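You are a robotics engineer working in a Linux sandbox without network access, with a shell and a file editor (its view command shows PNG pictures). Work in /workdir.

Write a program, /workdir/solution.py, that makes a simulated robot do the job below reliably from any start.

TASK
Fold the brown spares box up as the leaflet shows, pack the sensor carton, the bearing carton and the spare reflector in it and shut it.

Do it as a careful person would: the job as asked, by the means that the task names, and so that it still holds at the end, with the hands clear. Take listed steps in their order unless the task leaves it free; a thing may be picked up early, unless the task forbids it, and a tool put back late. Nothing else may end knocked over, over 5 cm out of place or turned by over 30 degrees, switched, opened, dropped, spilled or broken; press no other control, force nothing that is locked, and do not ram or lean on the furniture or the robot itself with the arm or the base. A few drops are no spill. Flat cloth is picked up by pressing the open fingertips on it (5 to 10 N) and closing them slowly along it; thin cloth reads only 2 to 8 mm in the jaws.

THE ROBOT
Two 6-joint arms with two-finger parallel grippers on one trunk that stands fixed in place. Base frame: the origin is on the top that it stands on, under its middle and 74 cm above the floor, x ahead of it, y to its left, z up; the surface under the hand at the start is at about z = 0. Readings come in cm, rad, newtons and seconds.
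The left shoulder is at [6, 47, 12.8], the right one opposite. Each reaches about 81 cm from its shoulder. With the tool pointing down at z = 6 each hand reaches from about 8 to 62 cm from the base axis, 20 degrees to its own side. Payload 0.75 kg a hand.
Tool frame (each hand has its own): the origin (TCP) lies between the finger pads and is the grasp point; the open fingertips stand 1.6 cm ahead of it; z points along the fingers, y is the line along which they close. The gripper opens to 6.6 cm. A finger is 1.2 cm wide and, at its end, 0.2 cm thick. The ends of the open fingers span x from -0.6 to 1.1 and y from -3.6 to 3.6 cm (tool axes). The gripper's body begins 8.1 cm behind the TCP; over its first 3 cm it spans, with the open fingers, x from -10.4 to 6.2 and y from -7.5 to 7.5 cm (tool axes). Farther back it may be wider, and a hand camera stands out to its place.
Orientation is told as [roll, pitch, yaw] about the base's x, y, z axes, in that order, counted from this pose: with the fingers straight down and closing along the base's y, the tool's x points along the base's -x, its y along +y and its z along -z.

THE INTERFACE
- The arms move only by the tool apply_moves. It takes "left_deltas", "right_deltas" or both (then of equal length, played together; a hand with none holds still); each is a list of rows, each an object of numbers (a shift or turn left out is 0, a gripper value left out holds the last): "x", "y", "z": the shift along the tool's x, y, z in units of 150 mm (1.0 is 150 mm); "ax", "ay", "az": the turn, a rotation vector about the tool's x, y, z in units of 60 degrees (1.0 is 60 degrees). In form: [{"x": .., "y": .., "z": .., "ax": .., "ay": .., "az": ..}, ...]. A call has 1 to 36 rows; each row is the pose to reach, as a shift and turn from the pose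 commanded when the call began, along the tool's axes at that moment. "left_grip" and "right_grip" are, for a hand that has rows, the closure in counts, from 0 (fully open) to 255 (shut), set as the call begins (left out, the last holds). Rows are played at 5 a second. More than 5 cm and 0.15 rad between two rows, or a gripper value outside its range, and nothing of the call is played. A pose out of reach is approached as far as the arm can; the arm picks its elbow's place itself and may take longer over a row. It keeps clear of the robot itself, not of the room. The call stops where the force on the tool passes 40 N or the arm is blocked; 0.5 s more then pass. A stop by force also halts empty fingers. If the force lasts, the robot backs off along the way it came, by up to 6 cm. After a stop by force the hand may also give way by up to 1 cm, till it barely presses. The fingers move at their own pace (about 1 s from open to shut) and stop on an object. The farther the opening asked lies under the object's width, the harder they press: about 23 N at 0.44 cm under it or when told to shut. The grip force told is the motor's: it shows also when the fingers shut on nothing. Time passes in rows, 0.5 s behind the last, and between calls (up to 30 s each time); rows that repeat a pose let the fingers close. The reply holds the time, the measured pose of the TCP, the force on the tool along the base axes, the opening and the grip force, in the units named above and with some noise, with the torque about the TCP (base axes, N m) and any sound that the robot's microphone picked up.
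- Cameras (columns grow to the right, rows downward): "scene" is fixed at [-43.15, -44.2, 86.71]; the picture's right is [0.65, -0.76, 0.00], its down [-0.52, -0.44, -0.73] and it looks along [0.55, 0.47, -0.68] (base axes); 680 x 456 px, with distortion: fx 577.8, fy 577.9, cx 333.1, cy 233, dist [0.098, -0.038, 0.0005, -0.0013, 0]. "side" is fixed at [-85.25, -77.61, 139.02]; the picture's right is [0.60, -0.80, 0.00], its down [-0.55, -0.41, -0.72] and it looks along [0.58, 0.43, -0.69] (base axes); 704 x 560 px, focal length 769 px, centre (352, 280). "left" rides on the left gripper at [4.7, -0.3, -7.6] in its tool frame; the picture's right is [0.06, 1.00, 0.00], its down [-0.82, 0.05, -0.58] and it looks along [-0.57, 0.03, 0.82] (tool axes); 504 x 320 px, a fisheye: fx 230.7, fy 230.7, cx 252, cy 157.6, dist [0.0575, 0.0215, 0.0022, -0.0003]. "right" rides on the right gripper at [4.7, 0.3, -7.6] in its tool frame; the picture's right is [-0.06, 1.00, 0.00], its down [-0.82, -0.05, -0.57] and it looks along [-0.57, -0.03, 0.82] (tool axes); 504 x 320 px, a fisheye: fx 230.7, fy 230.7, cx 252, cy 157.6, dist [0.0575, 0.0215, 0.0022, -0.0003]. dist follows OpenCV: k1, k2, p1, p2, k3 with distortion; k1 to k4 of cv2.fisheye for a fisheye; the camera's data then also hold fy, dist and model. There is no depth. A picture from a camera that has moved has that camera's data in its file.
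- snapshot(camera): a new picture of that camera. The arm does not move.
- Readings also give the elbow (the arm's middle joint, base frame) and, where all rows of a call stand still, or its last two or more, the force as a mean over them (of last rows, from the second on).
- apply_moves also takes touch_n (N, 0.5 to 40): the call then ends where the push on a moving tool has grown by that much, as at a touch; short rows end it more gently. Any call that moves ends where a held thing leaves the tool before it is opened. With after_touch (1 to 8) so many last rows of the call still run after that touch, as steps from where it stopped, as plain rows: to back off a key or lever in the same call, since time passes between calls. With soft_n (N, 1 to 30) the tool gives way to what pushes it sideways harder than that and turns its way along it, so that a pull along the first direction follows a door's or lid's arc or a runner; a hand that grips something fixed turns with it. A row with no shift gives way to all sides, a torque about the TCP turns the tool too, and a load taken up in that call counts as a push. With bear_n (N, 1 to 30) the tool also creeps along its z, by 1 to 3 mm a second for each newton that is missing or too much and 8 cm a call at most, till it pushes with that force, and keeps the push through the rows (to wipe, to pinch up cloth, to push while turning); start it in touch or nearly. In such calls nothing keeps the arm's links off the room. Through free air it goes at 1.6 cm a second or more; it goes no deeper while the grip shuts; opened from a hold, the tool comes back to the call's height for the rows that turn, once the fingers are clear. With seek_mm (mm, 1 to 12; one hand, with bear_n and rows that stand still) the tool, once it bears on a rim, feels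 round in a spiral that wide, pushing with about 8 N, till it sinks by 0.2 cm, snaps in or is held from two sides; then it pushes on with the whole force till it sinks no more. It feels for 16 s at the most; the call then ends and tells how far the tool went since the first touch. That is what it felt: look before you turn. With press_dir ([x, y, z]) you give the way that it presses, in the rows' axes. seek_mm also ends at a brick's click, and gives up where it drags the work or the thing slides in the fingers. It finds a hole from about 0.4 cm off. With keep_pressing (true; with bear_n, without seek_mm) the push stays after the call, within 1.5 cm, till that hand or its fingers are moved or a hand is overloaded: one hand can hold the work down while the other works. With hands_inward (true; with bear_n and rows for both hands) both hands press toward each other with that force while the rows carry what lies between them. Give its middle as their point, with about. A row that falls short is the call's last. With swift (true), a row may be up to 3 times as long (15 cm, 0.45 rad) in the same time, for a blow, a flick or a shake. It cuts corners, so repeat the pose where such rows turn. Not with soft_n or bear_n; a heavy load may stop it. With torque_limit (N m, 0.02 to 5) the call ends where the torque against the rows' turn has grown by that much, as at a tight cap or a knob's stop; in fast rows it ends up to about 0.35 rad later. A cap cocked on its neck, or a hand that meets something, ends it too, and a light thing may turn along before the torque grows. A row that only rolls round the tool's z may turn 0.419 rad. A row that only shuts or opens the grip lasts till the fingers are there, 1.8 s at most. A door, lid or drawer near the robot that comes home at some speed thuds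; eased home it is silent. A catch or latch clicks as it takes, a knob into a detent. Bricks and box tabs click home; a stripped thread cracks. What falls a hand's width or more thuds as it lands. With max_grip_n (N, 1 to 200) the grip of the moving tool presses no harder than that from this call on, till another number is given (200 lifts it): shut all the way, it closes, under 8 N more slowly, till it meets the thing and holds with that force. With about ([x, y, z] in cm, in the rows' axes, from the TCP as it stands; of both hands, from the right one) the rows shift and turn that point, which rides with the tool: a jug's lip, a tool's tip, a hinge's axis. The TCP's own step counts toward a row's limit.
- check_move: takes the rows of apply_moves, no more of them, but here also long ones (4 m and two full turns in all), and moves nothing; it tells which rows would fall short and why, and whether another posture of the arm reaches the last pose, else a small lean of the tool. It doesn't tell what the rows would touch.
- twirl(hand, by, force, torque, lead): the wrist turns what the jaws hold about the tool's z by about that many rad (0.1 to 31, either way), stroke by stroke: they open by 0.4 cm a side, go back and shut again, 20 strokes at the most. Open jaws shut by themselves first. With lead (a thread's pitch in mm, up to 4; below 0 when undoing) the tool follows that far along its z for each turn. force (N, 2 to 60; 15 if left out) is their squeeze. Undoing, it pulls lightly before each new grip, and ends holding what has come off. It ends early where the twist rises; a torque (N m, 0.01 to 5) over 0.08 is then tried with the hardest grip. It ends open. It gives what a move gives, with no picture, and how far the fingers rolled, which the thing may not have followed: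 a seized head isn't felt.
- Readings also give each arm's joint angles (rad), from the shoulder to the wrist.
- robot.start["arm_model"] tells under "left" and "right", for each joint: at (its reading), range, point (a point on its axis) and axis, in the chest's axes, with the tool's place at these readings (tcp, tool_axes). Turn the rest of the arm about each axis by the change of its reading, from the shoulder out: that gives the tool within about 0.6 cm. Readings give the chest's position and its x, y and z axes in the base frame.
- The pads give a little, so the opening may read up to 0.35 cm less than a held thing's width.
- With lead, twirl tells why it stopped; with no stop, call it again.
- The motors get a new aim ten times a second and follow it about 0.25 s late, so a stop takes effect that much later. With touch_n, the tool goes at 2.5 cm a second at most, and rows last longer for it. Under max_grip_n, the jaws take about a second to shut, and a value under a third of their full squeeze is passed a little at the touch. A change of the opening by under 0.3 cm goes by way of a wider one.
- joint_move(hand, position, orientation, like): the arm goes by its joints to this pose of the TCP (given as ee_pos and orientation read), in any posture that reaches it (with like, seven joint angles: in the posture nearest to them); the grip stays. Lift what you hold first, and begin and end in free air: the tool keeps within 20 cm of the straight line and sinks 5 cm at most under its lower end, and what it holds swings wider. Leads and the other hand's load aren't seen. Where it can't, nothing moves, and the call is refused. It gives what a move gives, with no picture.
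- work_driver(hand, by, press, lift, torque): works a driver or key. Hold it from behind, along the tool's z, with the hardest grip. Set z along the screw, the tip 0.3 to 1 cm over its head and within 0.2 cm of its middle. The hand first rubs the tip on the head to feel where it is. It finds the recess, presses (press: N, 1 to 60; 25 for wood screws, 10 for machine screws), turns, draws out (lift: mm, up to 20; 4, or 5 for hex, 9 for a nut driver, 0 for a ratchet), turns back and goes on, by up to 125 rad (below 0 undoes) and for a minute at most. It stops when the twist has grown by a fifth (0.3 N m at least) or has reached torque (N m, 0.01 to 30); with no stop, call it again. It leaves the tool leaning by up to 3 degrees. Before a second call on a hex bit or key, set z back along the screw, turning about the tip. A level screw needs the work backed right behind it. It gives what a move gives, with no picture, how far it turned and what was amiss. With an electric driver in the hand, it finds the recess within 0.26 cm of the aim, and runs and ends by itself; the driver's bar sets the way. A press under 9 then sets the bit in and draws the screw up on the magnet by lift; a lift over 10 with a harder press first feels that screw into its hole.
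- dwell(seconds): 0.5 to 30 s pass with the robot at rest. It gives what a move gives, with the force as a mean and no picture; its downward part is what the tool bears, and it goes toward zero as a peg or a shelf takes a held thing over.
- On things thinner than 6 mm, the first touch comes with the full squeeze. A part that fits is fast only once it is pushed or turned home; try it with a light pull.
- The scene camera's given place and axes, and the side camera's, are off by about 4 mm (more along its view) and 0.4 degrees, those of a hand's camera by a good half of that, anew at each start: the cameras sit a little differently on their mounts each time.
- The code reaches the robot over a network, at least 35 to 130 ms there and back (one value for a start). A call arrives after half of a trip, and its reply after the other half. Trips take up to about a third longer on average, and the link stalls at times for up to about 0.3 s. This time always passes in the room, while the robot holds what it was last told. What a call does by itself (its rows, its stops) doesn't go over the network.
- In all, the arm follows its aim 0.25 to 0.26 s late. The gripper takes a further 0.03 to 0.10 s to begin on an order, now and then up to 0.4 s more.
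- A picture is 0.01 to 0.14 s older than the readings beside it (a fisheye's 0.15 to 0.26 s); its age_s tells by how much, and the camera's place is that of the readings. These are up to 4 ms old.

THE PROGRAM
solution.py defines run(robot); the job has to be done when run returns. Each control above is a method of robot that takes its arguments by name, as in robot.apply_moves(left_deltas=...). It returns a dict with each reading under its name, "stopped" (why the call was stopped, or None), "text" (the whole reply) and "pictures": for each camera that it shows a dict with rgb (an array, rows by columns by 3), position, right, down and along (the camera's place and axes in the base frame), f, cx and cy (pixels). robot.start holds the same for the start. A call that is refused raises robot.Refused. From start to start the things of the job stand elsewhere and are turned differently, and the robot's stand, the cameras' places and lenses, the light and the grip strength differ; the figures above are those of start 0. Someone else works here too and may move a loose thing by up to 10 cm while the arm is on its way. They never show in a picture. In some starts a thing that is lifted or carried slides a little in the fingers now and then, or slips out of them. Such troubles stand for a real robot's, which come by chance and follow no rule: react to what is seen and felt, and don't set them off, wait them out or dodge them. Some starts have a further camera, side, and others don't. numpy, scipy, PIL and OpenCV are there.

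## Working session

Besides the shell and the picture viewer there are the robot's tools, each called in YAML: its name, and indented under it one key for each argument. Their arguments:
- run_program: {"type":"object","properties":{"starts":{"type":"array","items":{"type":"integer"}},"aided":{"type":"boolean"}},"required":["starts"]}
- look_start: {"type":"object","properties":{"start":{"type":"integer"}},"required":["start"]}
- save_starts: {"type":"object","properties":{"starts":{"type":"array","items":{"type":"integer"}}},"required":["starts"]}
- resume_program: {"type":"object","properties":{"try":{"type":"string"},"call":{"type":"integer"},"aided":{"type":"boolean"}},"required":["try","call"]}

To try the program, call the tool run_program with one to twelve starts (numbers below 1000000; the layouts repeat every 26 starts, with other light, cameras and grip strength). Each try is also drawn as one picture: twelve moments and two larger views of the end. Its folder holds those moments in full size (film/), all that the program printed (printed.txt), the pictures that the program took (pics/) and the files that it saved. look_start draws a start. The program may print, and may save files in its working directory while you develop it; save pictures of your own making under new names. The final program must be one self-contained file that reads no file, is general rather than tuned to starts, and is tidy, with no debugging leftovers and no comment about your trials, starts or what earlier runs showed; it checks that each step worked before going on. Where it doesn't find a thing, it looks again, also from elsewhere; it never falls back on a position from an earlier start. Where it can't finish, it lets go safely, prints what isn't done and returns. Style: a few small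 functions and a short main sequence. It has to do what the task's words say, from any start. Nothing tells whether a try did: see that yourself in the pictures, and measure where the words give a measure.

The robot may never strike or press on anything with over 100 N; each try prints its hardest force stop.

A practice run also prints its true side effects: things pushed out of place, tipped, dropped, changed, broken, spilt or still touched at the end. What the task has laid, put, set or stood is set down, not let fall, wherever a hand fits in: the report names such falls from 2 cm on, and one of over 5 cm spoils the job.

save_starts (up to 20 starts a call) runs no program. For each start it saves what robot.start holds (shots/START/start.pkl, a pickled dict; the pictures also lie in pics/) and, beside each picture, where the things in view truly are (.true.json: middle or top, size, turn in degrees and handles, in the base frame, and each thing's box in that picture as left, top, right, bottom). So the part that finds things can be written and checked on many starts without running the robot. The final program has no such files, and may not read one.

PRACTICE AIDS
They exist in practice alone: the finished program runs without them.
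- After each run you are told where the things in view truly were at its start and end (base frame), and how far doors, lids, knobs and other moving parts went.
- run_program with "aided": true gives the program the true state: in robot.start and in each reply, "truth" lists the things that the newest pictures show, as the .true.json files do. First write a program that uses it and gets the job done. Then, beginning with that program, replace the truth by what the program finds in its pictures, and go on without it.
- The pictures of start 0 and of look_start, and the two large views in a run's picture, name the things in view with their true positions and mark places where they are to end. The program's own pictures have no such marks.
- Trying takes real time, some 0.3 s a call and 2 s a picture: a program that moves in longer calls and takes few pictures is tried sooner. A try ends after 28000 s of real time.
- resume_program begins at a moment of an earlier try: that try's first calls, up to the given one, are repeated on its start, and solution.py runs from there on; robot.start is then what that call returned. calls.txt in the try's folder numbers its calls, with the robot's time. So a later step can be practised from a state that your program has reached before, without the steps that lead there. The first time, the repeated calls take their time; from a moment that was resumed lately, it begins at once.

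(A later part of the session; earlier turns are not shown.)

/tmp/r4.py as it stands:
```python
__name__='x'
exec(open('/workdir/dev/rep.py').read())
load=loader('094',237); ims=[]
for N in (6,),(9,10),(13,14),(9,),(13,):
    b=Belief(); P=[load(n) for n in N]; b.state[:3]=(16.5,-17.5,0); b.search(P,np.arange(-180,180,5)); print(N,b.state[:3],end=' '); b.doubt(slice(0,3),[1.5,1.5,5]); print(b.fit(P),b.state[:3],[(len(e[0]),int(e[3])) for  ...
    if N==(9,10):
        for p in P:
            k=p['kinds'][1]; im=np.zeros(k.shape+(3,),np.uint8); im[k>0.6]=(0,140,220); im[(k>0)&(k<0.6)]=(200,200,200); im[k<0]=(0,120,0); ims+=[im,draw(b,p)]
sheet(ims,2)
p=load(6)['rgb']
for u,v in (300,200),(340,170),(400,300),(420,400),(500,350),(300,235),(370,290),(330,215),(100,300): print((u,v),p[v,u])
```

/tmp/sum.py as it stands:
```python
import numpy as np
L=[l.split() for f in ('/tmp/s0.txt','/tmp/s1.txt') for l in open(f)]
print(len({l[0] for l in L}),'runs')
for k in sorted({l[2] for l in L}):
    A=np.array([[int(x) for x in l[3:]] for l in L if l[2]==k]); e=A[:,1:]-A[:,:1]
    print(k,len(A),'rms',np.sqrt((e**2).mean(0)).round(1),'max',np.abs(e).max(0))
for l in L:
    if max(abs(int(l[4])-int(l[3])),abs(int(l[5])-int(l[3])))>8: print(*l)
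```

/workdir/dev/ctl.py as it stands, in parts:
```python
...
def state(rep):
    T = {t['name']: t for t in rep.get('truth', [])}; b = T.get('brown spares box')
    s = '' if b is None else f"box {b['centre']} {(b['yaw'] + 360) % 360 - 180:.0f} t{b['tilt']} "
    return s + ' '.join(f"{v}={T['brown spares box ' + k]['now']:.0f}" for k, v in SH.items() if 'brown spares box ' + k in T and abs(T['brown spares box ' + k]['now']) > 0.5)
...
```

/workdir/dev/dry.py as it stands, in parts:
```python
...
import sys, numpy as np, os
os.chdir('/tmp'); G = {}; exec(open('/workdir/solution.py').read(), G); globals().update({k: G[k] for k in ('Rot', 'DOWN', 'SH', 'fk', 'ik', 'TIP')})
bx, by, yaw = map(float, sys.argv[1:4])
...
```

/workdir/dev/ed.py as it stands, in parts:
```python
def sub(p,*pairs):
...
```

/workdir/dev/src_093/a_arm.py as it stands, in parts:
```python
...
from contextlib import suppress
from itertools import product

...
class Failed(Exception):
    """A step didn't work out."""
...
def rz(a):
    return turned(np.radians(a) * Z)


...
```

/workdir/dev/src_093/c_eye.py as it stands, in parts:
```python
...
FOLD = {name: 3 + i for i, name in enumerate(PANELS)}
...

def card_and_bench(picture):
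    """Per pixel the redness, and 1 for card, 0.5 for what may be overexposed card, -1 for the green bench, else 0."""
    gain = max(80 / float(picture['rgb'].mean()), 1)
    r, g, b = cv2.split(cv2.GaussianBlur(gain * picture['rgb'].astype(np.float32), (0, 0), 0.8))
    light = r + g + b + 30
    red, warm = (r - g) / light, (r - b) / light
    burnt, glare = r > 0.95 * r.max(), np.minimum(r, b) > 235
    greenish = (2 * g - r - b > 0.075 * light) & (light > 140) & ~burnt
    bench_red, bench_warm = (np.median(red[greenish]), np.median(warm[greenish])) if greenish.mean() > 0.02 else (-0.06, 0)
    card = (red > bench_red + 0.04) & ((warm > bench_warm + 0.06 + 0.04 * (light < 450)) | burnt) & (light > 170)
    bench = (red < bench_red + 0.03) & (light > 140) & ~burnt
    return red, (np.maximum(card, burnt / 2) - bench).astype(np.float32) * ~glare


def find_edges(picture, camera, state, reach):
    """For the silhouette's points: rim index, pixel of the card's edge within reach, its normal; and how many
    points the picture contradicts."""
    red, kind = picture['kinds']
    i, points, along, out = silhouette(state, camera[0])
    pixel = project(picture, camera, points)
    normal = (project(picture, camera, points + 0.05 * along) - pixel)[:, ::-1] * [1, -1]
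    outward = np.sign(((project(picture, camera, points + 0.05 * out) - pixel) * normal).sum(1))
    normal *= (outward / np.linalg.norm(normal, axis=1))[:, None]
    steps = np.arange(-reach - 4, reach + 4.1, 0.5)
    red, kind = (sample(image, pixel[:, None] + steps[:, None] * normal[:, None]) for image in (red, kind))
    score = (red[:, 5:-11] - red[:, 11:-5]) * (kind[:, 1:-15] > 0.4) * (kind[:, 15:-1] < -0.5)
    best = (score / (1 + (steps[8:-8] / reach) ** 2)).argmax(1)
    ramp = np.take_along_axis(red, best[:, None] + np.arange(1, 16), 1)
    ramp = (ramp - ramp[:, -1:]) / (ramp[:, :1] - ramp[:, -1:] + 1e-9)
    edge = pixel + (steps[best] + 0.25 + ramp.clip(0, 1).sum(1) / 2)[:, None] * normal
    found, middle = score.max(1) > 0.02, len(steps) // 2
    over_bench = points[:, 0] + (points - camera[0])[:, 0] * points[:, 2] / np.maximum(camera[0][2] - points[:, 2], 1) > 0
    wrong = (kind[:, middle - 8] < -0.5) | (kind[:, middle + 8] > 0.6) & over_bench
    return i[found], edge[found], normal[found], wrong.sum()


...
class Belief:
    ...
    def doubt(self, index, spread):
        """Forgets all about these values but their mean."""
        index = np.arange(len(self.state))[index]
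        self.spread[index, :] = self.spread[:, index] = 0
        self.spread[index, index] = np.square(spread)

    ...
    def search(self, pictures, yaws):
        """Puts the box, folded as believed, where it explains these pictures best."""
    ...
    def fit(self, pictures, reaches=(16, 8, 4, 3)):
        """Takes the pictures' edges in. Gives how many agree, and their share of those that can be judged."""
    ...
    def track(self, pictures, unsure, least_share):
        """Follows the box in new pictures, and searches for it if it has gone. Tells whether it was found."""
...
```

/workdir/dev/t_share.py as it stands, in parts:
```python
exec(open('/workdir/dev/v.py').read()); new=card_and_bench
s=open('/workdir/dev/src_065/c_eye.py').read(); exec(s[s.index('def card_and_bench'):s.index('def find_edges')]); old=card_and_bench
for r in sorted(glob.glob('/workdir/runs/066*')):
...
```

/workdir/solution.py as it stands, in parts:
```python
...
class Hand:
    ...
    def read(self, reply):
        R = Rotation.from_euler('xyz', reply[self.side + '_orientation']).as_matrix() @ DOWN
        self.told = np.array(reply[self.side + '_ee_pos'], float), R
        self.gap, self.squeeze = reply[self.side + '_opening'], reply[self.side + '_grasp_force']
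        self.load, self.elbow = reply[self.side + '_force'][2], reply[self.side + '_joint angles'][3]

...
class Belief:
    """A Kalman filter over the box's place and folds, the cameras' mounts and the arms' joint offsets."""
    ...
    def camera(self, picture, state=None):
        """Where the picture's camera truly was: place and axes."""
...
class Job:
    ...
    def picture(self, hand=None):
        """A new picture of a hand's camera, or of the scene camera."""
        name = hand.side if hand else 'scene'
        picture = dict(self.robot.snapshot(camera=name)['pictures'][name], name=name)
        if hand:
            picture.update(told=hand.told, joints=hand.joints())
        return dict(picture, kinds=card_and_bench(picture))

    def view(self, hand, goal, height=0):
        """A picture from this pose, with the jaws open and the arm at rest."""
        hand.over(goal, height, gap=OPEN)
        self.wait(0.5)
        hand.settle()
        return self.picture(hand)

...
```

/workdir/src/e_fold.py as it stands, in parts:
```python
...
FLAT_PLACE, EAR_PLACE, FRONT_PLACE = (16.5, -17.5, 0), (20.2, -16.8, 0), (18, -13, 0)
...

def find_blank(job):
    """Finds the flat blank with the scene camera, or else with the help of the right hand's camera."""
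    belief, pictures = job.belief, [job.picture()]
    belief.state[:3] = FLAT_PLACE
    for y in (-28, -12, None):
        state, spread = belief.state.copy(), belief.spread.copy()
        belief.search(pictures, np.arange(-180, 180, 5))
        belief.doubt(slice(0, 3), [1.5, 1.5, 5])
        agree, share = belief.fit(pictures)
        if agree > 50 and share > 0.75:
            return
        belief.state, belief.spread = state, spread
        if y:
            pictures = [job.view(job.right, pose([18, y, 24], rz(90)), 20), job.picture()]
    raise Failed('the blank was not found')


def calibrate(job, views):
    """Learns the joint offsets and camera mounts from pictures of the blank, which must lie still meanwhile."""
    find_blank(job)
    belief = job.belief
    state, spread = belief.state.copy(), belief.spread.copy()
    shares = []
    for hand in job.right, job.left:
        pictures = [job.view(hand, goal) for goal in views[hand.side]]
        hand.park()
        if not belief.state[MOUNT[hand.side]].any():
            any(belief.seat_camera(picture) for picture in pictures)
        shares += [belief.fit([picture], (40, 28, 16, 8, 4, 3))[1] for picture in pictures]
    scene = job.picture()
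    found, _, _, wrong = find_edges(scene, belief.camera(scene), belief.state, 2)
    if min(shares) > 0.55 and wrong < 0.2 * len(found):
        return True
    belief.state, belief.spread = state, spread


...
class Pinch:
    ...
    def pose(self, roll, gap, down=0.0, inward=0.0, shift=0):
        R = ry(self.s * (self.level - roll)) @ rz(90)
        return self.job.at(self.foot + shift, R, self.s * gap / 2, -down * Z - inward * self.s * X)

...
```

View /workdir/pics/m.png

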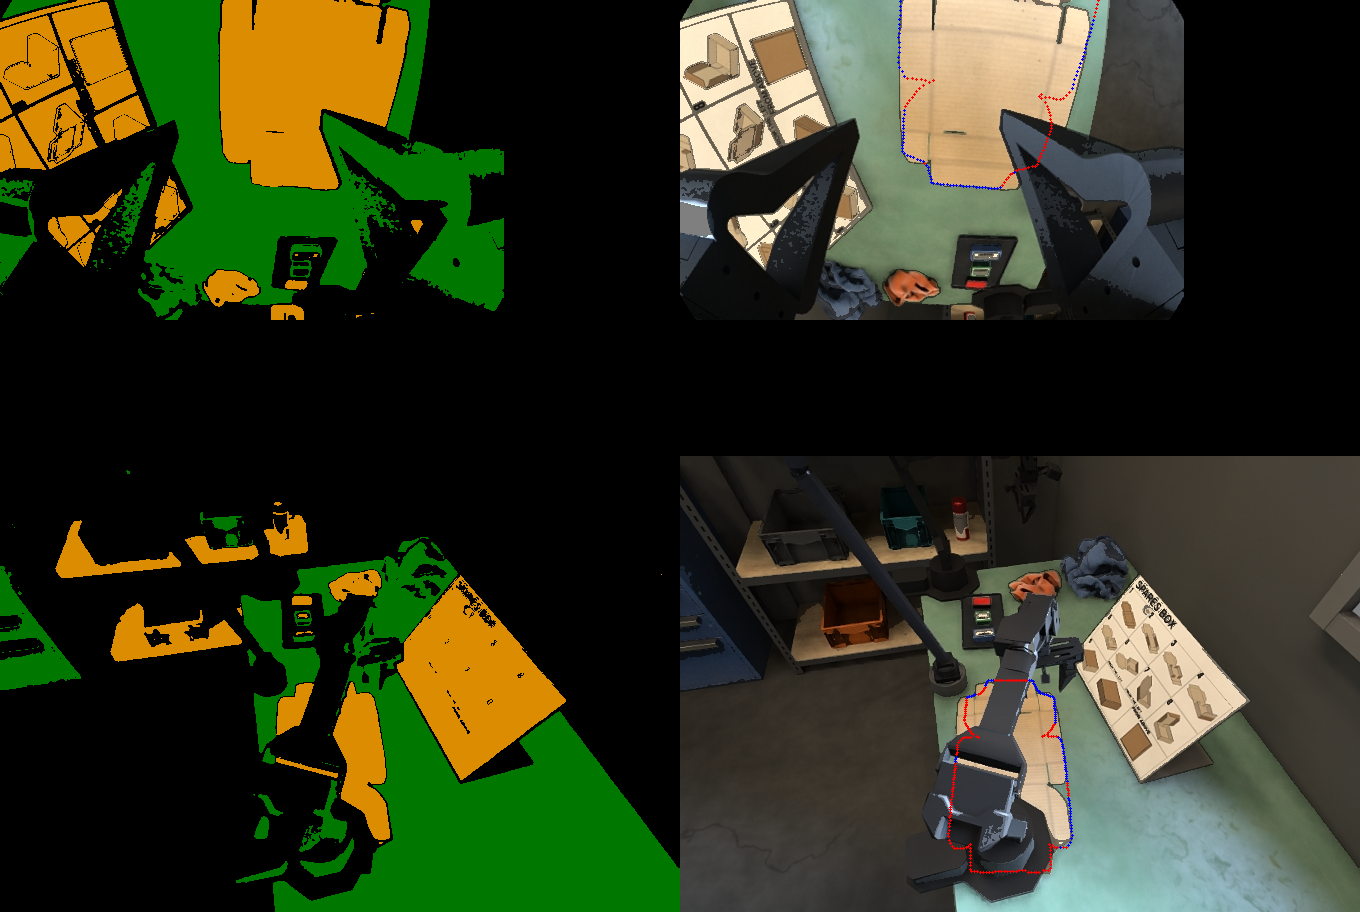

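```bash
cd /workdir && python3 - <<'E'
import sys; sys.path.insert(0,'/workdir/dev')
from ed import sub
sub('c_eye.py',('def card_and_bench','def find_edges'),'''def card_and_bench(picture):
    """Per pixel the redness, and 1 for card, -1 for the green bench, half of that where glare leaves doubt, else 0."""
    gain = max(80 / float(picture['rgb'].mean()), 1)
    r, g, b = cv2.split(cv2.GaussianBlur(gain * picture['rgb'].astype(np.float32), (0, 0), 0.8))
    light = r + g + b + 30
    red, warm, green = tints = np.array([r - g, r - b, 2 * g - r - b]) / light
    burnt, glare = r > 0.95 * r.max(), np.minimum(r, b) > 235
    greenish = (green > 0.075) & (light > 140) & ~burnt
    bench_red, bench_warm, bench_green = np.median(tints[:, greenish], 1) if greenish.mean() > 0.02 else (-0.06, 0, 0.06)
    card = (red > bench_red + 0.04) & ((warm > bench_warm + 0.06 + 0.04 * (light < 450)) | burnt) & (light > 170)
    bench = ((red < bench_red + 0.03) & (light > 140) & ~burnt) * np.where(green > bench_green / 3, 1, 0.5)
    return red, (np.maximum(card, burnt / 2) - bench).astype(np.float32) * ~glare


''',
"(kind[:, 15:-1] < -0.5)","(kind[:, 15:-1] < -0.4)","(kind[:, middle - 8] < -0.5)","(kind[:, middle - 8] < -0.6)")
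E
python3 /tmp/r4.py | head -5
cat > dev/t_find.py <<'E'
import sys,glob,pickle,json,numpy as np,cv2
def lib(d):
    G={}
    for f in 'a_arm','c_eye': exec(open(f'/workdir/{d}/{f}.py').read(),G)
    return G
Ls=[lib(d) for d in ('dev/src_093','src')]
seen={}
for d in sorted(glob.glob('/workdir/runs/0[6-9]*_start*')):
    st=d.split('start')[1]; F=[f for f in sorted(glob.glob(d+'/pics/00*_scene.png')) if '/000_' not in f]
    if F and st.isdigit() and glob.glob(d+'/pics/000_scene.json') and int(F[0][-13:-10])<8 and 'RESUME=b' not in open(d+'/solution.py').read(): seen[st]=F[0],d+'/pics/000_scene.json'
for d in glob.glob('/workdir/shots/*'): seen.setdefault(d.split('/')[-1],(d+'/pics/000_scene.png',d+'/pics/000_scene.json'))
for st,(f,j) in sorted(seen.items())[int(sys.argv[1])::2]:
    c={k:np.array(v) if isinstance(v,list) else v for k,v in json.load(open(j)).items()}; c.update(rgb=cv2.imread(f)[...,::-1].copy(),name='scene'); o=[]
    for G in Ls:
        c['kinds']=G['card_and_bench'](c); b=G['Belief'](); b.state[:3]=16.5,-17.5,0; b.search([c],np.arange(-180,180,5)); b.doubt(slice(0,3),[1.5,1.5,5]); a,s=b.fit([c]); o+=[int(a),round(float(s),2),*b.state[:3].round(1)]
    print(st,*o,flush=True)
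E
export OMP_NUM_THREADS=1 OPENBLAS_NUM_THREADS=1
(timeout 550 python3 dev/t_find.py 0 > /tmp/f0.txt & timeout 550 python3 dev/t_find.py 1 > /tmp/f1.txt; wait)
cat > /tmp/sumf.py <<'E'
import numpy as np
np.set_printoptions(suppress=True,linewidth=200)
A=np.array([l.split() for f in ('/tmp/f0.txt','/tmp/f1.txt') for l in open(f)],float); print(len(A),A[:,[1,2,6,7]].mean(0))
for a in A:
    if min(a[2],a[7])<0.87 or abs(a[3:6]-a[8:]).max()>0.3: print(*a)
E
python3 /tmp/sumf.py
```

```text
(6,) [ 13. -23. -10.] (np.int64(112), np.float64(0.9655172413793104)) [ 12.82 -22.87  -8.46] [(113, 4)]
(9, 10) [  9. -35. 170.] (np.int64(123), np.float64(0.5747663551401869)) [  9.5  -35.34 168.12] [(85, 45), (82, 47)]
(13, 14) [ 35. -20. 120.] (np.int64(14), np.float64(0.041791044776119404)) [ 35.63 -19.65 120.77] [(2, 109), (18, 210)]
(9,) [  9. -20.  -5.] (np.int64(118), np.float64(0.9833333333333333)) [ 10.7  -21.98  -4.31] [(119, 2)]
(13,) [ 10. -22.  -5.] (np.int64(84), np.float64(0.9882352941176471)) [ 10.65 -22.13  -6.02] [(84, 1)]
118 [156.00847458   0.96525424 157.39830508   0.9759322 ]
119.0 14.0 0.09 25.5 -14.7 78.9 14.0 0.09 25.5 -14.6 79.3
155.0 29.0 0.28 30.6 -27.4 119.6 158.0 0.96 22.6 -13.8 -0.2
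237.0 112.0 0.74 12.8 -22.9 -8.5 112.0 0.97 12.8 -22.9 -8.5
```

```bash
cd /workdir && python3 - <<'E'
import sys; sys.path.insert(0,'/workdir/dev')
from ed import sub
sub('e_fold.py',("        state, spread = belief.state.copy(), belief.spread.copy()\n        belief.search","        if y:\n"),'''        for quarter in 0, 90, -90, 180:
            state, spread = belief.state.copy(), belief.spread.copy()
            belief.search(pictures, quarter + np.arange(-45, 45, 5))
            belief.doubt(slice(0, 3), [1.5, 1.5, 5])
            agree, share = belief.fit(pictures)
            if agree > 50 and share > 0.75:
                return
            belief.state, belief.spread = state, spread
''')
s=open('/workdir/dev/t_find.py').read()
s=s.replace("for G in Ls:","for G,q in (Ls[1],0),(Ls[1],180):").replace("np.arange(-180,180,5)","q+np.arange(-45,45,5)")
open('/tmp/t_find2.py','w').write(s)
E
export OMP_NUM_THREADS=1 OPENBLAS_NUM_THREADS=1
sed -i 's/np.arange(-180,180,5)/np.arange(-45,45,5)/' /tmp/r4.py; python3 /tmp/r4.py | head -3
(timeout 550 python3 /tmp/t_find2.py 0 > /tmp/f0.txt & timeout 550 python3 /tmp/t_find2.py 1 > /tmp/f1.txt; wait)
python3 - <<'E'
import numpy as np
A=np.array([l.split() for f in ('/tmp/f0.txt','/tmp/f1.txt') for l in open(f)],float); print(len(A),'right quarter: lowest',np.sort(A[:,2])[:6],np.sort(A[:,1])[:4],'yaw',A[:,5].min(),A[:,5].max(),'flipped: highest',np.sort(A[:,7])[-6:]); print(A[A[:,2]<0.85])
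E
```

```text
(6,) [ 13. -23. -10.] (np.int64(112), np.float64(0.9655172413793104)) [ 12.82 -22.87  -8.46] [(113, 4)]
(9, 10) [ 11. -22.  -5.] (np.int64(244), np.float64(0.9721115537848606)) [ 12.37 -22.82  -8.27] [(118, 2), (128, 5)]
(13, 14) [ 12. -22.  -5.] (np.int64(218), np.float64(0.9819819819819819)) [ 12.26 -22.69  -8.33] [(84, 1), (135, 3)]
118 right quarter: lowest [0.95 0.96 0.96 0.96 0.96 0.96] [ 87.  87.  88. 101.] yaw -38.4 36.9 flipped: highest [0.73 0.73 0.74 0.74 0.74 0.75]
[]
```

```bash
cd /workdir && cat > dev/t_trk.py <<'E'
import sys,glob,pickle,json,numpy as np,cv2
def lib(d):
    G={}
    for f in 'a_arm','c_eye': exec(open(f'/workdir/{d}/{f}.py').read(),G)
    return G
Ls=[lib(d) for d in ('dev/src_093','src')]; FOLD=Ls[0]['FOLD']
N={('side',1):'S+',('side',-1):'S-','front':'FW','back':'BW','lid':'LID',('wing',1):'W+',('wing',-1):'W-','flap':'FL'}
part=int(sys.argv[1]); runs=sorted(sum((glob.glob(f'/workdir/runs/{r}_*') for r in sys.argv[2:]),[]))[part::2]
for r in runs:
    f=open(r+'/looks.pkl','rb'); P={}
    try:
        while True:
            d=pickle.load(f)
            if d[0]=='pic': P[d[1]['call']]=d[1]
            elif d[2] and list(d[2])!=['back'] and 'flap' not in d[2]:
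                res=[]
                for G in Ls:
                    pics=[]
                    for n in d[1]:
                        c=dict(P[n]); c['rgb']=cv2.imdecode(c['rgb'],1); c['kinds']=G['card_and_bench'](c); pics.append(c)
                    b=G['Belief'](); b.state,b.spread=d[3].copy(),d[4].copy(); b.track(pics,d[2],0.75); res.append(b.state)
                T=pics[-1]['true'][1]
                for k in d[2]: print(r[14:],d[1][0],N[k],round(T.get(N[k],0)-(T.get('t',0) if k=='back' else 0)),round(res[0][FOLD[k]]),round(res[1][FOLD[k]]),flush=True)
                print(r[14:],d[1][0],'XYmm',0,*(round(10*np.linalg.norm(s[:2]-pics[-1]['true'][0][:2])) for s in res))
    except EOFError: pass
E
export OMP_NUM_THREADS=1 OPENBLAS_NUM_THREADS=1
(timeout 500 python3 dev/t_trk.py 0 081 084 090 091 > /tmp/s0.txt &  timeout 500 python3 dev/t_trk.py 1 081 084 090 091 > /tmp/s1.txt; wait); python3 /tmp/sum.py | grep -v "084_start112" | head -40
```

```text
44 runs
BW 179 rms [0.9 0.9] max [2 2]
FW 145 rms [8.4 8.4] max [26 26]
LID 46 rms [21.8 19.8] max [69 69]
S+ 122 rms [1.3 1.3] max [4 4]
S- 107 rms [2.1 2.2] max [9 9]
W+ 88 rms [1.6 1.5] max [4 3]
W- 91 rms [2.4 2.2] max [7 7]
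XYmm 599 rms [25.2 25.2] max [152 152]
084_start119 295 XYmm 0 9 9
090_start148 188 S- 20 11 11
081_start63 608 LID 23 92 92
081_start63 608 XYmm 0 29 29
081_start63 612 LID 23 92 92
081_start63 612 XYmm 0 29 29
081_start63 616 LID 23 92 92
081_start63 616 XYmm 0 29 29
081_start63 620 LID 23 92 -6
081_start63 620 XYmm 0 29 7
081_start63 660 LID 44 0 0
```

```bash
cd /workdir && python3 - <<'E'
import sys; sys.path.insert(0,'/workdir/dev')
from ed import sub
sub('e_fold.py',("def find_blank","def calibrate"),'''def find_blank(job):
    """Finds the flat blank with the scene camera, or else with the help of the right hand's camera."""
    def fitted(quarter):
        trial = deepcopy(job.belief)
        trial.state[:3] = FLAT_PLACE
        trial.search(pictures, quarter + np.arange(-45, 45, 5))
        trial.doubt(slice(0, 3), [1.5, 1.5, 5])
        agree, share = trial.fit(pictures)
        return share * (agree > 50), trial

    pictures = [job.picture()]
    for y in (-28, -12, None):
        share, best = max(map(fitted, (0, 90, -90, 180)), key=lambda fit: fit[0])
        if share > 0.75:
            job.belief.state, job.belief.spread = best.state, best.spread
            return
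        if y:
            pictures = [job.view(job.right, pose([18, y, 24], rz(90)), 20), job.picture()]
    raise Failed('the blank was not found')


''')
sub('a_arm.py',"from itertools","from copy import deepcopy\nfrom itertools")
E
./mk final; cat > /tmp/t5.py <<'E'
import sys,glob,json
exec(open('/workdir/solution.py').read())
s=open('/workdir/dev/t_find.py').read(); exec(s[s.index('seen={}'):s.index('for st,(f,j)')])
ref={int(l.split()[0]):np.array(l.split()[3:6],float) for f in ('/tmp/f0.txt','/tmp/f1.txt') for l in open(f)}
n=0
for st,(f,j) in sorted(seen.items())[int(sys.argv[1])::2]:
    c={k:np.array(v) if isinstance(v,list) else v for k,v in json.load(open(j)).items()}; c.update(rgb=cv2.imread(f)[...,::-1].copy(),name='scene'); c['kinds']=card_and_bench(c)
    class J: belief=Belief(); picture=staticmethod(lambda:c)
    find_blank(J); n+=1
    if abs(J.belief.state[:3]-ref[int(st)]).max()>0.5: print(st,J.belief.state[:3],ref[int(st)])
print(n,'ok')
E
export OMP_NUM_THREADS=1 OPENBLAS_NUM_THREADS=1; (python3 /tmp/t5.py 0 & python3 /tmp/t5.py 1; wait); rm -rf dev/src_095; cp -r src dev/src_095
```

```text
59 ok
32 [ 10.07113085 -23.12991683  36.50605797] [ 10.8 -22.8  36.3]
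59 ok
```

run_program:
  starts: [284,285,263,260,270,31212,78017,130020,390022,650013,910006,234009]

```text
start 284: the program ran to its end; ended at 1230 s after 588 calls; force stops 0; side effects: none; picture: runs/096_start284/film.png
truly, at the start (base frame, cm): brown spares box middle [16.3, -11.5, 0.2], turned 178.0 degrees; sensor carton middle [5.3, 26.3, 1.5], turned 88.0 degrees; brown spares box inside top [16.3, -11.7, 0.3], turned 178.0 degrees; bearing carton middle [13.2, 25.7, 1.4], turned 88.0 degrees; spare reflector middle [21.2, 25.0, 1.3], turned 81.0 degrees; brown spares box left lid wing middle [25.5, -32.8, 0.2], turned to 0.0 degrees (shut 90.0, open 0.0); orange wiper middle [35.2, 45.7, 1.9], its own corners [[25.3, 43.6, 2.6], [26.5, 51.3, 0.1], [45.1, 55.6, 0.1], [32.3, 41.2, 1.0]], 28% lying open; brown spares box lid flap middle [15.1, -41.7, 0.2], turned to 0.0 degrees (shut 90.0, open 0.0); brown spares box left back ear middle [26.9, -22.4, 0.2], turned to 0.0 degrees (shut 90.0, open 0.0); brown spares box lid middle [15.5, -32.1, 0.2], turned to 0.0 degrees (shut 90.0, open 0.0); blue t-shirt middle [57.2, 47.6, 4.6], its own corners (two of the hem, then the upper outer ends) [[47.3, 51.9, 0.2], [50.5, 50.0, 0.1], [47.5, 43.6, 3.1], [47.5, 45.1, 0.4]], the middle of its top edge [63.0, 45.4, 7.9], 13% lying open; leaflet middle [49.7, -12.0, 13.3], turned -94.0 degrees; brown spares box back wall middle [15.9, -22.1, 0.2], turned to -0.0 degrees (shut 90.0, open 0.0); spares tray middle [13.2, 25.7, 0.7], turned 85.0 degrees; brown spares box left side middle [27.3, -11.9, 0.2], turned to 0.0 degrees (shut 90.0, open 0.0); brown spares box right lid wing middle [5.4, -32.0, 0.2], turned to 0.0 degrees (shut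 90.0, open 0.0)
truly, at the end (base frame, cm): brown spares box middle [19.5, -5.9, 0.2], turned -179.0 degrees; sensor carton middle [17.2, -9.3, 1.4], turned -178.0 degrees; brown spares box inside top [19.5, -6.1, 0.3], turned -179.0 degrees; bearing carton middle [23.5, -6.2, 1.3], turned 91.0 degrees; spare reflector middle [16.2, -4.0, 1.2], turned 1.0 degrees; orange wiper middle [35.2, 45.7, 1.9], its own corners [[25.3, 43.6, 2.6], [26.5, 51.3, 0.1], [45.1, 55.6, 0.1], [32.3, 41.2, 1.0]], 28% lying open; blue t-shirt middle [57.2, 47.6, 4.6], its own corners (two of the hem, then the upper outer ends) [[47.3, 51.9, 0.2], [50.5, 50.0, 0.1], [47.5, 43.6, 3.1], [47.5, 45.1, 0.4]], the middle of its top edge [63.0, 45.4, 7.9], 13% lying open; brown spares box left back ear middle [25.6, -13.6, 2.6], turned to 89.7 degrees (shut 90.0, open 0.0); brown spares box back wall middle [19.7, -14.2, 2.6], turned to 87.5 degrees (shut 90.0, open 0.0); spares tray middle [13.2, 25.7, 0.7], turned 85.0 degrees; brown spares box right back ear middle [13.7, -13.9, 2.6], turned to 89.7 degrees (shut 90.0, open 0.0); leaflet middle [49.7, -12.0, 13.3], turned -94.0 degrees; brown spares box lid middle [19.5, -6.6, 4.6], turned to 94.7 degrees (shut 90.0, open 0.0); brown spares box left lid wing middle [27.7, -6.2, 2.8], turned to 90.0 degrees (shut 90.0, open 0.0); brown spares box left side middle [28.1, -5.7, 2.6], turned to 89.6 degrees (shut 90.0, open 0.0); brown spares box right lid wing middle [11.3, -6.6, 2.8], turned to 89.0 degrees (shut 90.0, open 0.0)
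truly, parts that move: brown spares box left lid wing turns from 90 (shut) to 0 (open) degrees: 0 at the start, -0.2 to 155.4 on the way, 90 at the end; brown spares box lid flap turns from 90 (shut) to 0 (open) degrees: 0 at the start, -16.8 to 134.2 on the way, 85 at the end; brown spares box left back ear turns from 90 (shut) to 0 (open) degrees: 0 at the start, 0 to 151 on the way, 89.7 at the end; brown spares box lid turns from 90 (shut) to 0 (open) degrees: 0 at the start, -0.9 to 94.7 on the way, 94.7 at the end; brown spares box back wall turns from 90 (shut) to 0 (open) degrees: -0 at the start, -1.6 to 90.7 on the way, 87.5 at the end; brown spares box left side turns from 90 (shut) to 0 (open) degrees: 0 at the start, 0 to 132.5 on the way, 89.6 at the end; brown spares box right lid wing turns from 90 (shut) to 0 (open) degrees: 0 at the start, 0 to 153.4 on the way, 89 at the end; brown spares box right back ear turns from 90 (shut) to 0 (open) degrees: 0 at the start, -1.4 to 150.4 on the way, 89.7 at the end

start 285: the program ran to its end; ended at 1257 s after 573 calls; force stops 0; side effects: none; picture: runs/096_start285/film.png
truly, at the start (base frame, cm): brown spares box middle [22.7, -13.7, 0.2], turned 179.0 degrees; sensor carton middle [23.9, 16.1, 1.5], turned -88.0 degrees; brown spares box inside top [22.7, -13.8, 0.3], turned 179.0 degrees; bearing carton middle [15.9, 16.3, 1.4], turned -88.0 degrees; spare reflector middle [7.9, 16.5, 1.3], turned -95.0 degrees; brown spares box left front ear middle [33.8, -3.0, 0.2], turned to -0.0 degrees (shut 90.0, open 0.0); brown spares box left side middle [33.7, -13.8, 0.2], turned to 0.0 degrees (shut 90.0, open 0.0); leaflet middle [48.3, -22.6, 13.3], turned -100.0 degrees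; brown spares box front wall middle [22.8, -3.1, 0.2], turned to -0.0 degrees (shut 90.0, open 0.0); orange wiper middle [35.2, 35.7, 1.9], its own corners [[25.3, 33.6, 2.6], [26.5, 41.3, 0.1], [45.1, 45.6, 0.1], [32.3, 31.3, 1.0]], 28% lying open; brown spares box wall top middle [22.8, -0.3, 0.2], turned to -0.0 degrees (shut 90.0, open 0.0); brown spares box inner wall middle [22.8, 2.3, 0.2], turned to 0.0 degrees (shut 90.0, open 0.0); brown spares box left back ear middle [33.6, -24.3, 0.2], turned to 0.0 degrees (shut 90.0, open 0.0); brown spares box back wall middle [22.6, -24.2, 0.2], turned to -0.0 degrees (shut 90.0, open 0.0); blue t-shirt middle [57.1, 37.6, 4.6], its own corners (two of the hem, then the upper outer ends) [[47.3, 41.9, 0.2], [50.5, 40.1, 0.1], [47.4, 33.6, 3.1], [47.5, 35.1, 0.4]], the middle of its top edge [63.0, 35.5, 7.9], 13% lying open; brown spares box right front ear middle [11.7, -2.8, 0.2], turned to -0.0 degrees (shut 90.0, open 0.0)
truly, at the end (base frame, cm): brown spares box middle [19.5, -5.9, 0.2], turned -177.0 degrees; sensor carton middle [16.6, -9.1, 1.4], turned 3.0 degrees; brown spares box inside top [19.5, -6.1, 0.3], turned -177.0 degrees; bearing carton middle [23.8, -5.9, 1.3], turned -88.0 degrees; spare reflector middle [16.6, -3.7, 1.2], turned -177.0 degrees; orange wiper middle [35.2, 35.7, 1.9], its own corners [[25.3, 33.6, 2.6], [26.5, 41.3, 0.1], [45.1, 45.6, 0.1], [32.3, 31.3, 1.0]], 28% lying open; leaflet middle [48.3, -22.6, 13.3], turned -100.0 degrees; blue t-shirt middle [57.1, 37.6, 4.6], its own corners (two of the hem, then the upper outer ends) [[47.3, 41.9, 0.2], [50.5, 40.1, 0.1], [47.4, 33.6, 3.1], [47.5, 35.1, 0.4]], the middle of its top edge [63.0, 35.5, 7.9], 13% lying open; brown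 spares box left back ear middle [25.8, -13.5, 2.6], turned to 89.7 degrees (shut 90.0, open 0.0); brown spares box back wall middle [19.8, -14.2, 2.6], turned to 87.5 degrees (shut 90.0, open 0.0); brown spares box right back ear middle [13.9, -14.0, 2.6], turned to 89.7 degrees (shut 90.0, open 0.0); brown spares box lid middle [19.5, -6.7, 4.6], turned to 94.8 degrees (shut 90.0, open 0.0); spares tray middle [15.9, 16.3, 0.7], turned -91.0 degrees; brown spares box left lid wing middle [27.7, -6.0, 2.8], turned to 88.7 degrees (shut 90.0, open 0.0); brown spares box left side middle [28.1, -5.6, 2.6], turned to 89.7 degrees (shut 90.0, open 0.0); brown spares box right lid wing middle [11.3, -6.8, 2.8], turned to 90.9 degrees (shut 90.0, open 0.0)
truly, parts that move: brown spares box left front ear turns from 90 (shut) to 0 (open) degrees: -0 at the start, -1.1 to 150.7 on the way, 89.6 at the end; brown spares box left side turns from 90 (shut) to 0 (open) degrees: 0 at the start, 0 to 132.8 on the way, 89.7 at the end; brown spares box front wall turns from 90 (shut) to 0 (open) degrees: -0 at the start, -4.5 to 90.6 on the way, 89.5 at the end; brown spares box wall top turns from 90 (shut) to 0 (open) degrees: -0 at the start, -0.4 to 98.1 on the way, 80.6 at the end; brown spares box inner wall turns from 90 (shut) to 0 (open) degrees: 0 at the start, 0 to 106.2 on the way, 98.4 at the end; brown spares box left back ear turns from 90 (shut) to 0 (open) degrees: 0 at the start, 0 to 150.9 on the way, 89.7 at the end; brown spares box back wall turns from 90 (shut) to 0 (open) degrees: -0 at the start, -1.4 to 90.6 on the way, 87.5 at the end; brown spares box right front ear turns from 90 (shut) to 0 (open) degrees: -0 at the start, -0.7 to 148 on the way, 89.6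 at the end

start 263: the program ran to its end; ended at 1258 s after 591 calls; force stops 0; side effects: none; picture: runs/096_start263/film.png
truly, at the start (base frame, cm): brown spares box middle [12.8, -22.0, 0.2], turned 171.0 degrees; sensor carton middle [13.1, 16.1, 1.5], turned 176.0 degrees; brown spares box inside top [12.8, -22.1, 0.3], turned 171.0 degrees; bearing carton middle [14.1, 24.0, 1.4], turned 176.0 degrees; spare reflector middle [15.1, 31.9, 1.3], turned 169.0 degrees; brown spares box left front ear middle [25.4, -13.0, 0.2], turned to -0.0 degrees (shut 90.0, open 0.0); brown spares box inner wall middle [15.2, -6.1, 0.2], turned to 0.0 degrees (shut 90.0, open 0.0); orange wiper middle [35.2, 35.7, 1.9], its own corners [[25.3, 33.6, 2.6], [26.5, 41.3, 0.1], [45.1, 45.6, 0.1], [32.3, 31.3, 1.0]], 28% lying open; brown spares box wall top middle [14.8, -8.8, 0.2], turned to -0.0 degrees (shut 90.0, open 0.0); brown spares box front wall middle [14.4, -11.5, 0.2], turned to -0.0 degrees (shut 90.0, open 0.0); blue t-shirt middle [57.1, 37.6, 4.6], its own corners (two of the hem, then the upper outer ends) [[47.3, 41.9, 0.2], [50.5, 40.1, 0.1], [47.4, 33.6, 3.1], [47.5, 35.1, 0.4]], the middle of its top edge [63.0, 35.5, 7.9], 13% lying open; leaflet middle [48.3, -19.1, 13.3], turned -86.0 degrees; brown spares box left side middle [23.8, -23.6, 0.2], turned to 0.0 degrees (shut 90.0, open 0.0); spares tray middle [14.1, 24.0, 0.7], turned 173.0 degrees; brown spares box right front ear middle [3.5, -9.7, 0.2], turned to -0.0 degrees (shut 90.0, open 0.0); brown spares box right side middle [1.9, -20.3, 0.2], turned to 0.0 degrees (shut 90.0, open 0.0)
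truly, at the end (base frame, cm): brown spares box middle [18.7, -4.5, 0.2], turned -178.0 degrees; sensor carton middle [15.9, -7.8, 1.4], turned -178.0 degrees; brown spares box inside top [18.7, -4.6, 0.3], turned -178.0 degrees; bearing carton middle [22.9, -4.8, 1.3], turned -179.0 degrees; spare reflector middle [15.6, -2.2, 1.2], turned -178.0 degrees; orange wiper middle [35.2, 35.7, 1.9], its own corners [[25.3, 33.6, 2.6], [26.5, 41.3, 0.1], [45.1, 45.6, 0.1], [32.3, 31.3, 1.0]], 28% lying open; blue t-shirt middle [57.1, 37.6, 4.6], its own corners (two of the hem, then the upper outer ends) [[47.3, 41.9, 0.2], [50.5, 40.1, 0.1], [47.4, 33.6, 3.1], [47.5, 35.1, 0.4]], the middle of its top edge [63.0, 35.5, 7.9], 13% lying open; leaflet middle [48.3, -19.1, 13.3], turned -86.0 degrees; spares tray middle [14.1, 24.0, 0.7], turned 173.0 degrees; brown spares box left back ear middle [24.9, -12.1, 2.6], turned to 89.6 degrees (shut 90.0, open 0.0); brown spares box back wall middle [19.0, -12.7, 2.6], turned to 87.5 degrees (shut 90.0, open 0.0); brown spares box right back ear middle [13.0, -12.5, 2.6], turned to 89.6 degrees (shut 90.0, open 0.0); brown spares box lid middle [18.8, -5.2, 4.6], turned to 94.9 degrees (shut 90.0, open 0.0); brown spares box left lid wing middle [27.0, -4.7, 2.8], turned to 87.9 degrees (shut 90.0, open 0.0); brown spares box left side middle [27.4, -4.2, 2.6], turned to 89.7 degrees (shut 90.0, open 0.0); brown spares box right lid wing middle [10.5, -5.2, 2.8], turned to 88.0 degrees (shut 90.0, open 0.0)
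truly, parts that move: brown spares box left front ear turns from 90 (shut) to 0 (open) degrees: -0 at the start, -1.6 to 147.8 on the way, 89.6 at the end; brown spares box inner wall turns from 90 (shut) to 0 (open) degrees: 0 at the start, 0 to 106.9 on the way, 99.1 at the end; brown spares box wall top turns from 90 (shut) to 0 (open) degrees: -0 at the start, -0.3 to 98.1 on the way, 79.9 at the end; brown spares box front wall turns from 90 (shut) to 0 (open) degrees: -0 at the start, -1.9 to 90.6 on the way, 89.5 at the end; brown spares box left side turns from 90 (shut) to 0 (open) degrees: 0 at the start, 0 to 132.4 on the way, 89.7 at the end; brown spares box right front ear turns from 90 (shut) to 0 (open) degrees: -0 at the start, -0.2 to 148.3 on the way, 89.6 at the end; brown spares box right side turns from 90 (shut) to 0 (open) degrees: 0 at the start, 0 to 130.8 on the way, 89.7 at the end; brown spares box left lid wing turns from 90 (shut) to 0 (open) degrees: 0 at the start, -0.7 to 151.5 on the way, 87.9 at the end

start 260: the program ran to its end; ended at 1259 s after 607 calls; force stops 0; side effects: none; picture: runs/096_start260/film.png
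truly, at the start (base frame, cm): brown spares box middle [19.5, -9.6, 0.2], turned -175.0 degrees; sensor carton middle [10.7, 32.7, 1.5], turned -14.0 degrees; brown spares box inside top [19.5, -9.7, 0.3], turned -175.0 degrees; bearing carton middle [8.3, 25.0, 1.4], turned -14.0 degrees; spare reflector middle [5.9, 17.4, 1.3], turned -21.0 degrees; brown spares box lid flap middle [22.2, -39.7, 0.2], turned to 0.0 degrees (shut 90.0, open 0.0); brown spares box left lid wing middle [31.4, -29.5, 0.2], turned to 0.0 degrees (shut 90.0, open 0.0); orange wiper middle [35.2, 45.7, 1.9], its own corners [[25.3, 43.6, 2.6], [26.5, 51.3, 0.1], [45.1, 55.6, 0.1], [32.3, 41.2, 1.0]], 28% lying open; brown spares box lid middle [21.3, -30.1, 0.2], turned to 0.0 degrees (shut 90.0, open 0.0); brown spares box left back ear middle [31.4, -19.0, 0.2], turned to 0.0 degrees (shut 90.0, open 0.0); blue t-shirt middle [57.2, 47.6, 4.6], its own corners (two of the hem, then the upper outer ends) [[47.3, 51.9, 0.2], [50.5, 50.0, 0.1], [47.5, 43.6, 3.1], [47.5, 45.1, 0.4]], the middle of its top edge [63.0, 45.4, 7.9], 13% lying open; brown spares box right lid wing middle [11.4, -31.3, 0.2], turned to 0.0 degrees (shut 90.0, open 0.0); brown spares box back wall middle [20.4, -20.1, 0.2], turned to -0.0 degrees (shut 90.0, open 0.0); brown spares box left side middle [30.5, -8.6, 0.2], turned to 0.0 degrees (shut 90.0, open 0.0); leaflet middle [48.7, -5.2, 13.3], turned -106.0 degrees; brown spares box right back ear middle [9.4, -21.0, 0.2], turned to 0.0 degrees (shut 90.0, open 0.0)
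truly, at the end (base frame, cm): brown spares box middle [18.9, -5.4, 0.2], turned -180.0 degrees; sensor carton middle [15.8, -8.5, 1.4], turned 1.0 degrees; brown spares box inside top [18.9, -5.6, 0.3], turned -180.0 degrees; bearing carton middle [23.0, -5.6, 1.3], turned 0.0 degrees; spare reflector middle [16.1, -2.9, 1.2], turned 1.0 degrees; orange wiper middle [35.2, 45.7, 1.9], its own corners [[25.3, 43.6, 2.6], [26.5, 51.3, 0.1], [45.1, 55.6, 0.1], [32.3, 41.2, 1.0]], 28% lying open; blue t-shirt middle [57.2, 47.6, 4.6], its own corners (two of the hem, then the upper outer ends) [[47.3, 51.9, 0.2], [50.5, 50.0, 0.1], [47.5, 43.6, 3.1], [47.5, 45.1, 0.4]], the middle of its top edge [63.0, 45.4, 7.9], 13% lying open; brown spares box left back ear middle [25.0, -13.2, 2.6], turned to 89.7 degrees (shut 90.0, open 0.0); brown spares box back wall middle [19.0, -13.7, 2.6], turned to 87.5 degrees (shut 90.0, open 0.0); brown spares box right back ear middle [13.0, -13.3, 2.6], turned to 89.7 degrees (shut 90.0, open 0.0); spares tray middle [8.3, 25.1, 0.7], turned -17.0 degrees; brown spares box lid middle [18.9, -6.1, 4.6], turned to 94.8 degrees (shut 90.0, open 0.0); brown spares box left lid wing middle [27.2, -5.8, 2.8], turned to 88.2 degrees (shut 90.0, open 0.0); brown spares box left side middle [27.6, -5.3, 2.6], turned to 89.6 degrees (shut 90.0, open 0.0); leaflet middle [48.7, -5.2, 13.3], turned -106.0 degrees; brown spares box right lid wing middle [10.8, -5.9, 2.8], turned to 90.8 degrees (shut 90.0, open 0.0)
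truly, parts that move: brown spares box lid flap turns from 90 (shut) to 0 (open) degrees: 0 at the start, -15.8 to 134.8 on the way, 85 at the end; brown spares box left lid wing turns from 90 (shut) to 0 (open) degrees: 0 at the start, -0.1 to 151.2 on the way, 88.2 at the end; brown spares box lid turns from 90 (shut) to 0 (open) degrees: 0 at the start, -0.9 to 94.8 on the way, 94.8 at the end; brown spares box left back ear turns from 90 (shut) to 0 (open) degrees: 0 at the start, 0 to 149.1 on the way, 89.7 at the end; brown spares box right lid wing turns from 90 (shut) to 0 (open) degrees: 0 at the start, 0 to 154.5 on the way, 90.8 at the end; brown spares box back wall turns from 90 (shut) to 0 (open) degrees: -0 at the start, -1.5 to 90.8 on the way, 87.5 at the end; brown spares box left side turns from 90 (shut) to 0 (open) degrees: 0 at the start, 0 to 130.6 on the way, 89.6 at the end; brown spares box right back ear turns from 90 (shut) to 0 (open) degrees: 0 at the start, 0 to 150 on the way, 89.7 at the end

start 270: the program ran to its end; ended at 1660 s after 706 calls; force stops 1, the hardest at 43 N; side effects: none; picture: runs/096_start270/film.png
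truly, at the start (base frame, cm): brown spares box middle [13.3, -18.6, 0.2], turned -155.0 degrees; sensor carton middle [20.3, 13.1, 1.5], turned 179.0 degrees; brown spares box inside top [13.4, -18.8, 0.3], turned -155.0 degrees; bearing carton middle [20.9, 21.1, 1.4], turned 179.0 degrees; spare reflector middle [21.5, 29.0, 1.3], turned 172.0 degrees; brown spares box left side middle [23.4, -14.0, 0.2], turned to 0.0 degrees (shut 90.0, open 0.0); brown spares box left front ear middle [18.9, -4.2, 0.2], turned to -0.0 degrees (shut 90.0, open 0.0); leaflet middle [48.2, -16.0, 13.3], turned -74.0 degrees; brown spares box left back ear middle [27.8, -23.6, 0.2], turned to 0.0 degrees (shut 90.0, open 0.0); spares tray middle [20.9, 21.1, 0.7], turned 176.0 degrees; brown spares box front wall middle [8.9, -9.0, 0.2], turned to -0.0 degrees (shut 90.0, open 0.0); brown spares box wall top middle [7.8, -6.5, 0.2], turned to -0.0 degrees (shut 90.0, open 0.0); brown spares box back wall middle [17.8, -28.2, 0.2], turned to -0.0 degrees (shut 90.0, open 0.0); orange wiper middle [35.2, 40.7, 1.9], its own corners [[25.3, 38.6, 2.6], [26.5, 46.3, 0.1], [45.1, 50.6, 0.1], [32.3, 36.2, 1.0]], 28% lying open; brown spares box inner wall middle [6.7, -4.1, 0.2], turned to 0.0 degrees (shut 90.0, open 0.0); brown spares box left lid wing middle [31.2, -33.5, 0.2], turned to 0.0 degrees (shut 90.0, open 0.0)
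truly, at the end (base frame, cm): brown spares box middle [19.6, -4.8, 0.2], turned -180.0 degrees; sensor carton middle [16.5, -8.1, 1.4], turned -180.0 degrees; brown spares box inside top [19.6, -4.9, 0.3], turned -180.0 degrees; bearing carton middle [23.6, -5.3, 1.3], turned 179.0 degrees; spare reflector middle [16.9, -2.4, 1.2], turned -180.0 degrees; orange wiper middle [35.2, 40.7, 1.9], its own corners [[25.3, 38.6, 2.6], [26.5, 46.3, 0.1], [45.1, 50.6, 0.1], [32.3, 36.2, 1.0]], 28% lying open; blue t-shirt middle [57.2, 42.6, 4.6], its own corners (two of the hem, then the upper outer ends) [[47.3, 46.9, 0.2], [50.5, 45.0, 0.1], [47.5, 38.6, 3.1], [47.5, 40.1, 0.4]], the middle of its top edge [63.0, 40.4, 7.9], 13% lying open; leaflet middle [48.3, -16.1, 13.3], turned -74.0 degrees; spares tray middle [20.9, 21.1, 0.7], turned 176.0 degrees; brown spares box left back ear middle [25.6, -12.6, 2.6], turned to 89.7 degrees (shut 90.0, open 0.0); brown spares box back wall middle [19.7, -13.0, 2.6], turned to 87.5 degrees (shut 90.0, open 0.0); brown spares box right back ear middle [13.7, -12.6, 2.6], turned to 89.7 degrees (shut 90.0, open 0.0); brown spares box lid middle [19.6, -5.5, 4.6], turned to 94.7 degrees (shut 90.0, open 0.0); brown spares box left lid wing middle [27.9, -5.2, 2.8], turned to 87.8 degrees (shut 90.0, open 0.0); brown spares box left side middle [28.3, -4.7, 2.6], turned to 89.6 degrees (shut 90.0, open 0.0); brown spares box right lid wing middle [11.4, -5.3, 2.8], turned to 89.8 degrees (shut 90.0, open 0.0)
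truly, parts that move: brown spares box left side turns from 90 (shut) to 0 (open) degrees: 0 at the start, 0 to 133.5 on the way, 89.6 at the end; brown spares box left front ear turns from 90 (shut) to 0 (open) degrees: -0 at the start, -0.2 to 147.2 on the way, 89.6 at the end; brown spares box left back ear turns from 90 (shut) to 0 (open) degrees: 0 at the start, -1 to 150.6 on the way, 89.7 at the end; brown spares box front wall turns from 90 (shut) to 0 (open) degrees: -0 at the start, -1.6 to 90.6 on the way, 89.5 at the end; brown spares box wall top turns from 90 (shut) to 0 (open) degrees: -0 at the start, -0.5 to 98.2 on the way, 81.2 at the end; brown spares box back wall turns from 90 (shut) to 0 (open) degrees: -0 at the start, -3.2 to 90.5 on the way, 87.5 at the end; brown spares box inner wall turns from 90 (shut) to 0 (open) degrees: 0 at the start, -0.1 to 108.7 on the way, 97.9 at the end; brown spares box left lid wing turns from 90 (shut) to 0 (open) degrees: 0 at the start, 0 to 147.8 on the way, 87.8 at the end

start 31212: the program ran to its end; ended at 1273 s after 606 calls; force stops 0; side effects: none; picture: runs/096_start31212/film.png
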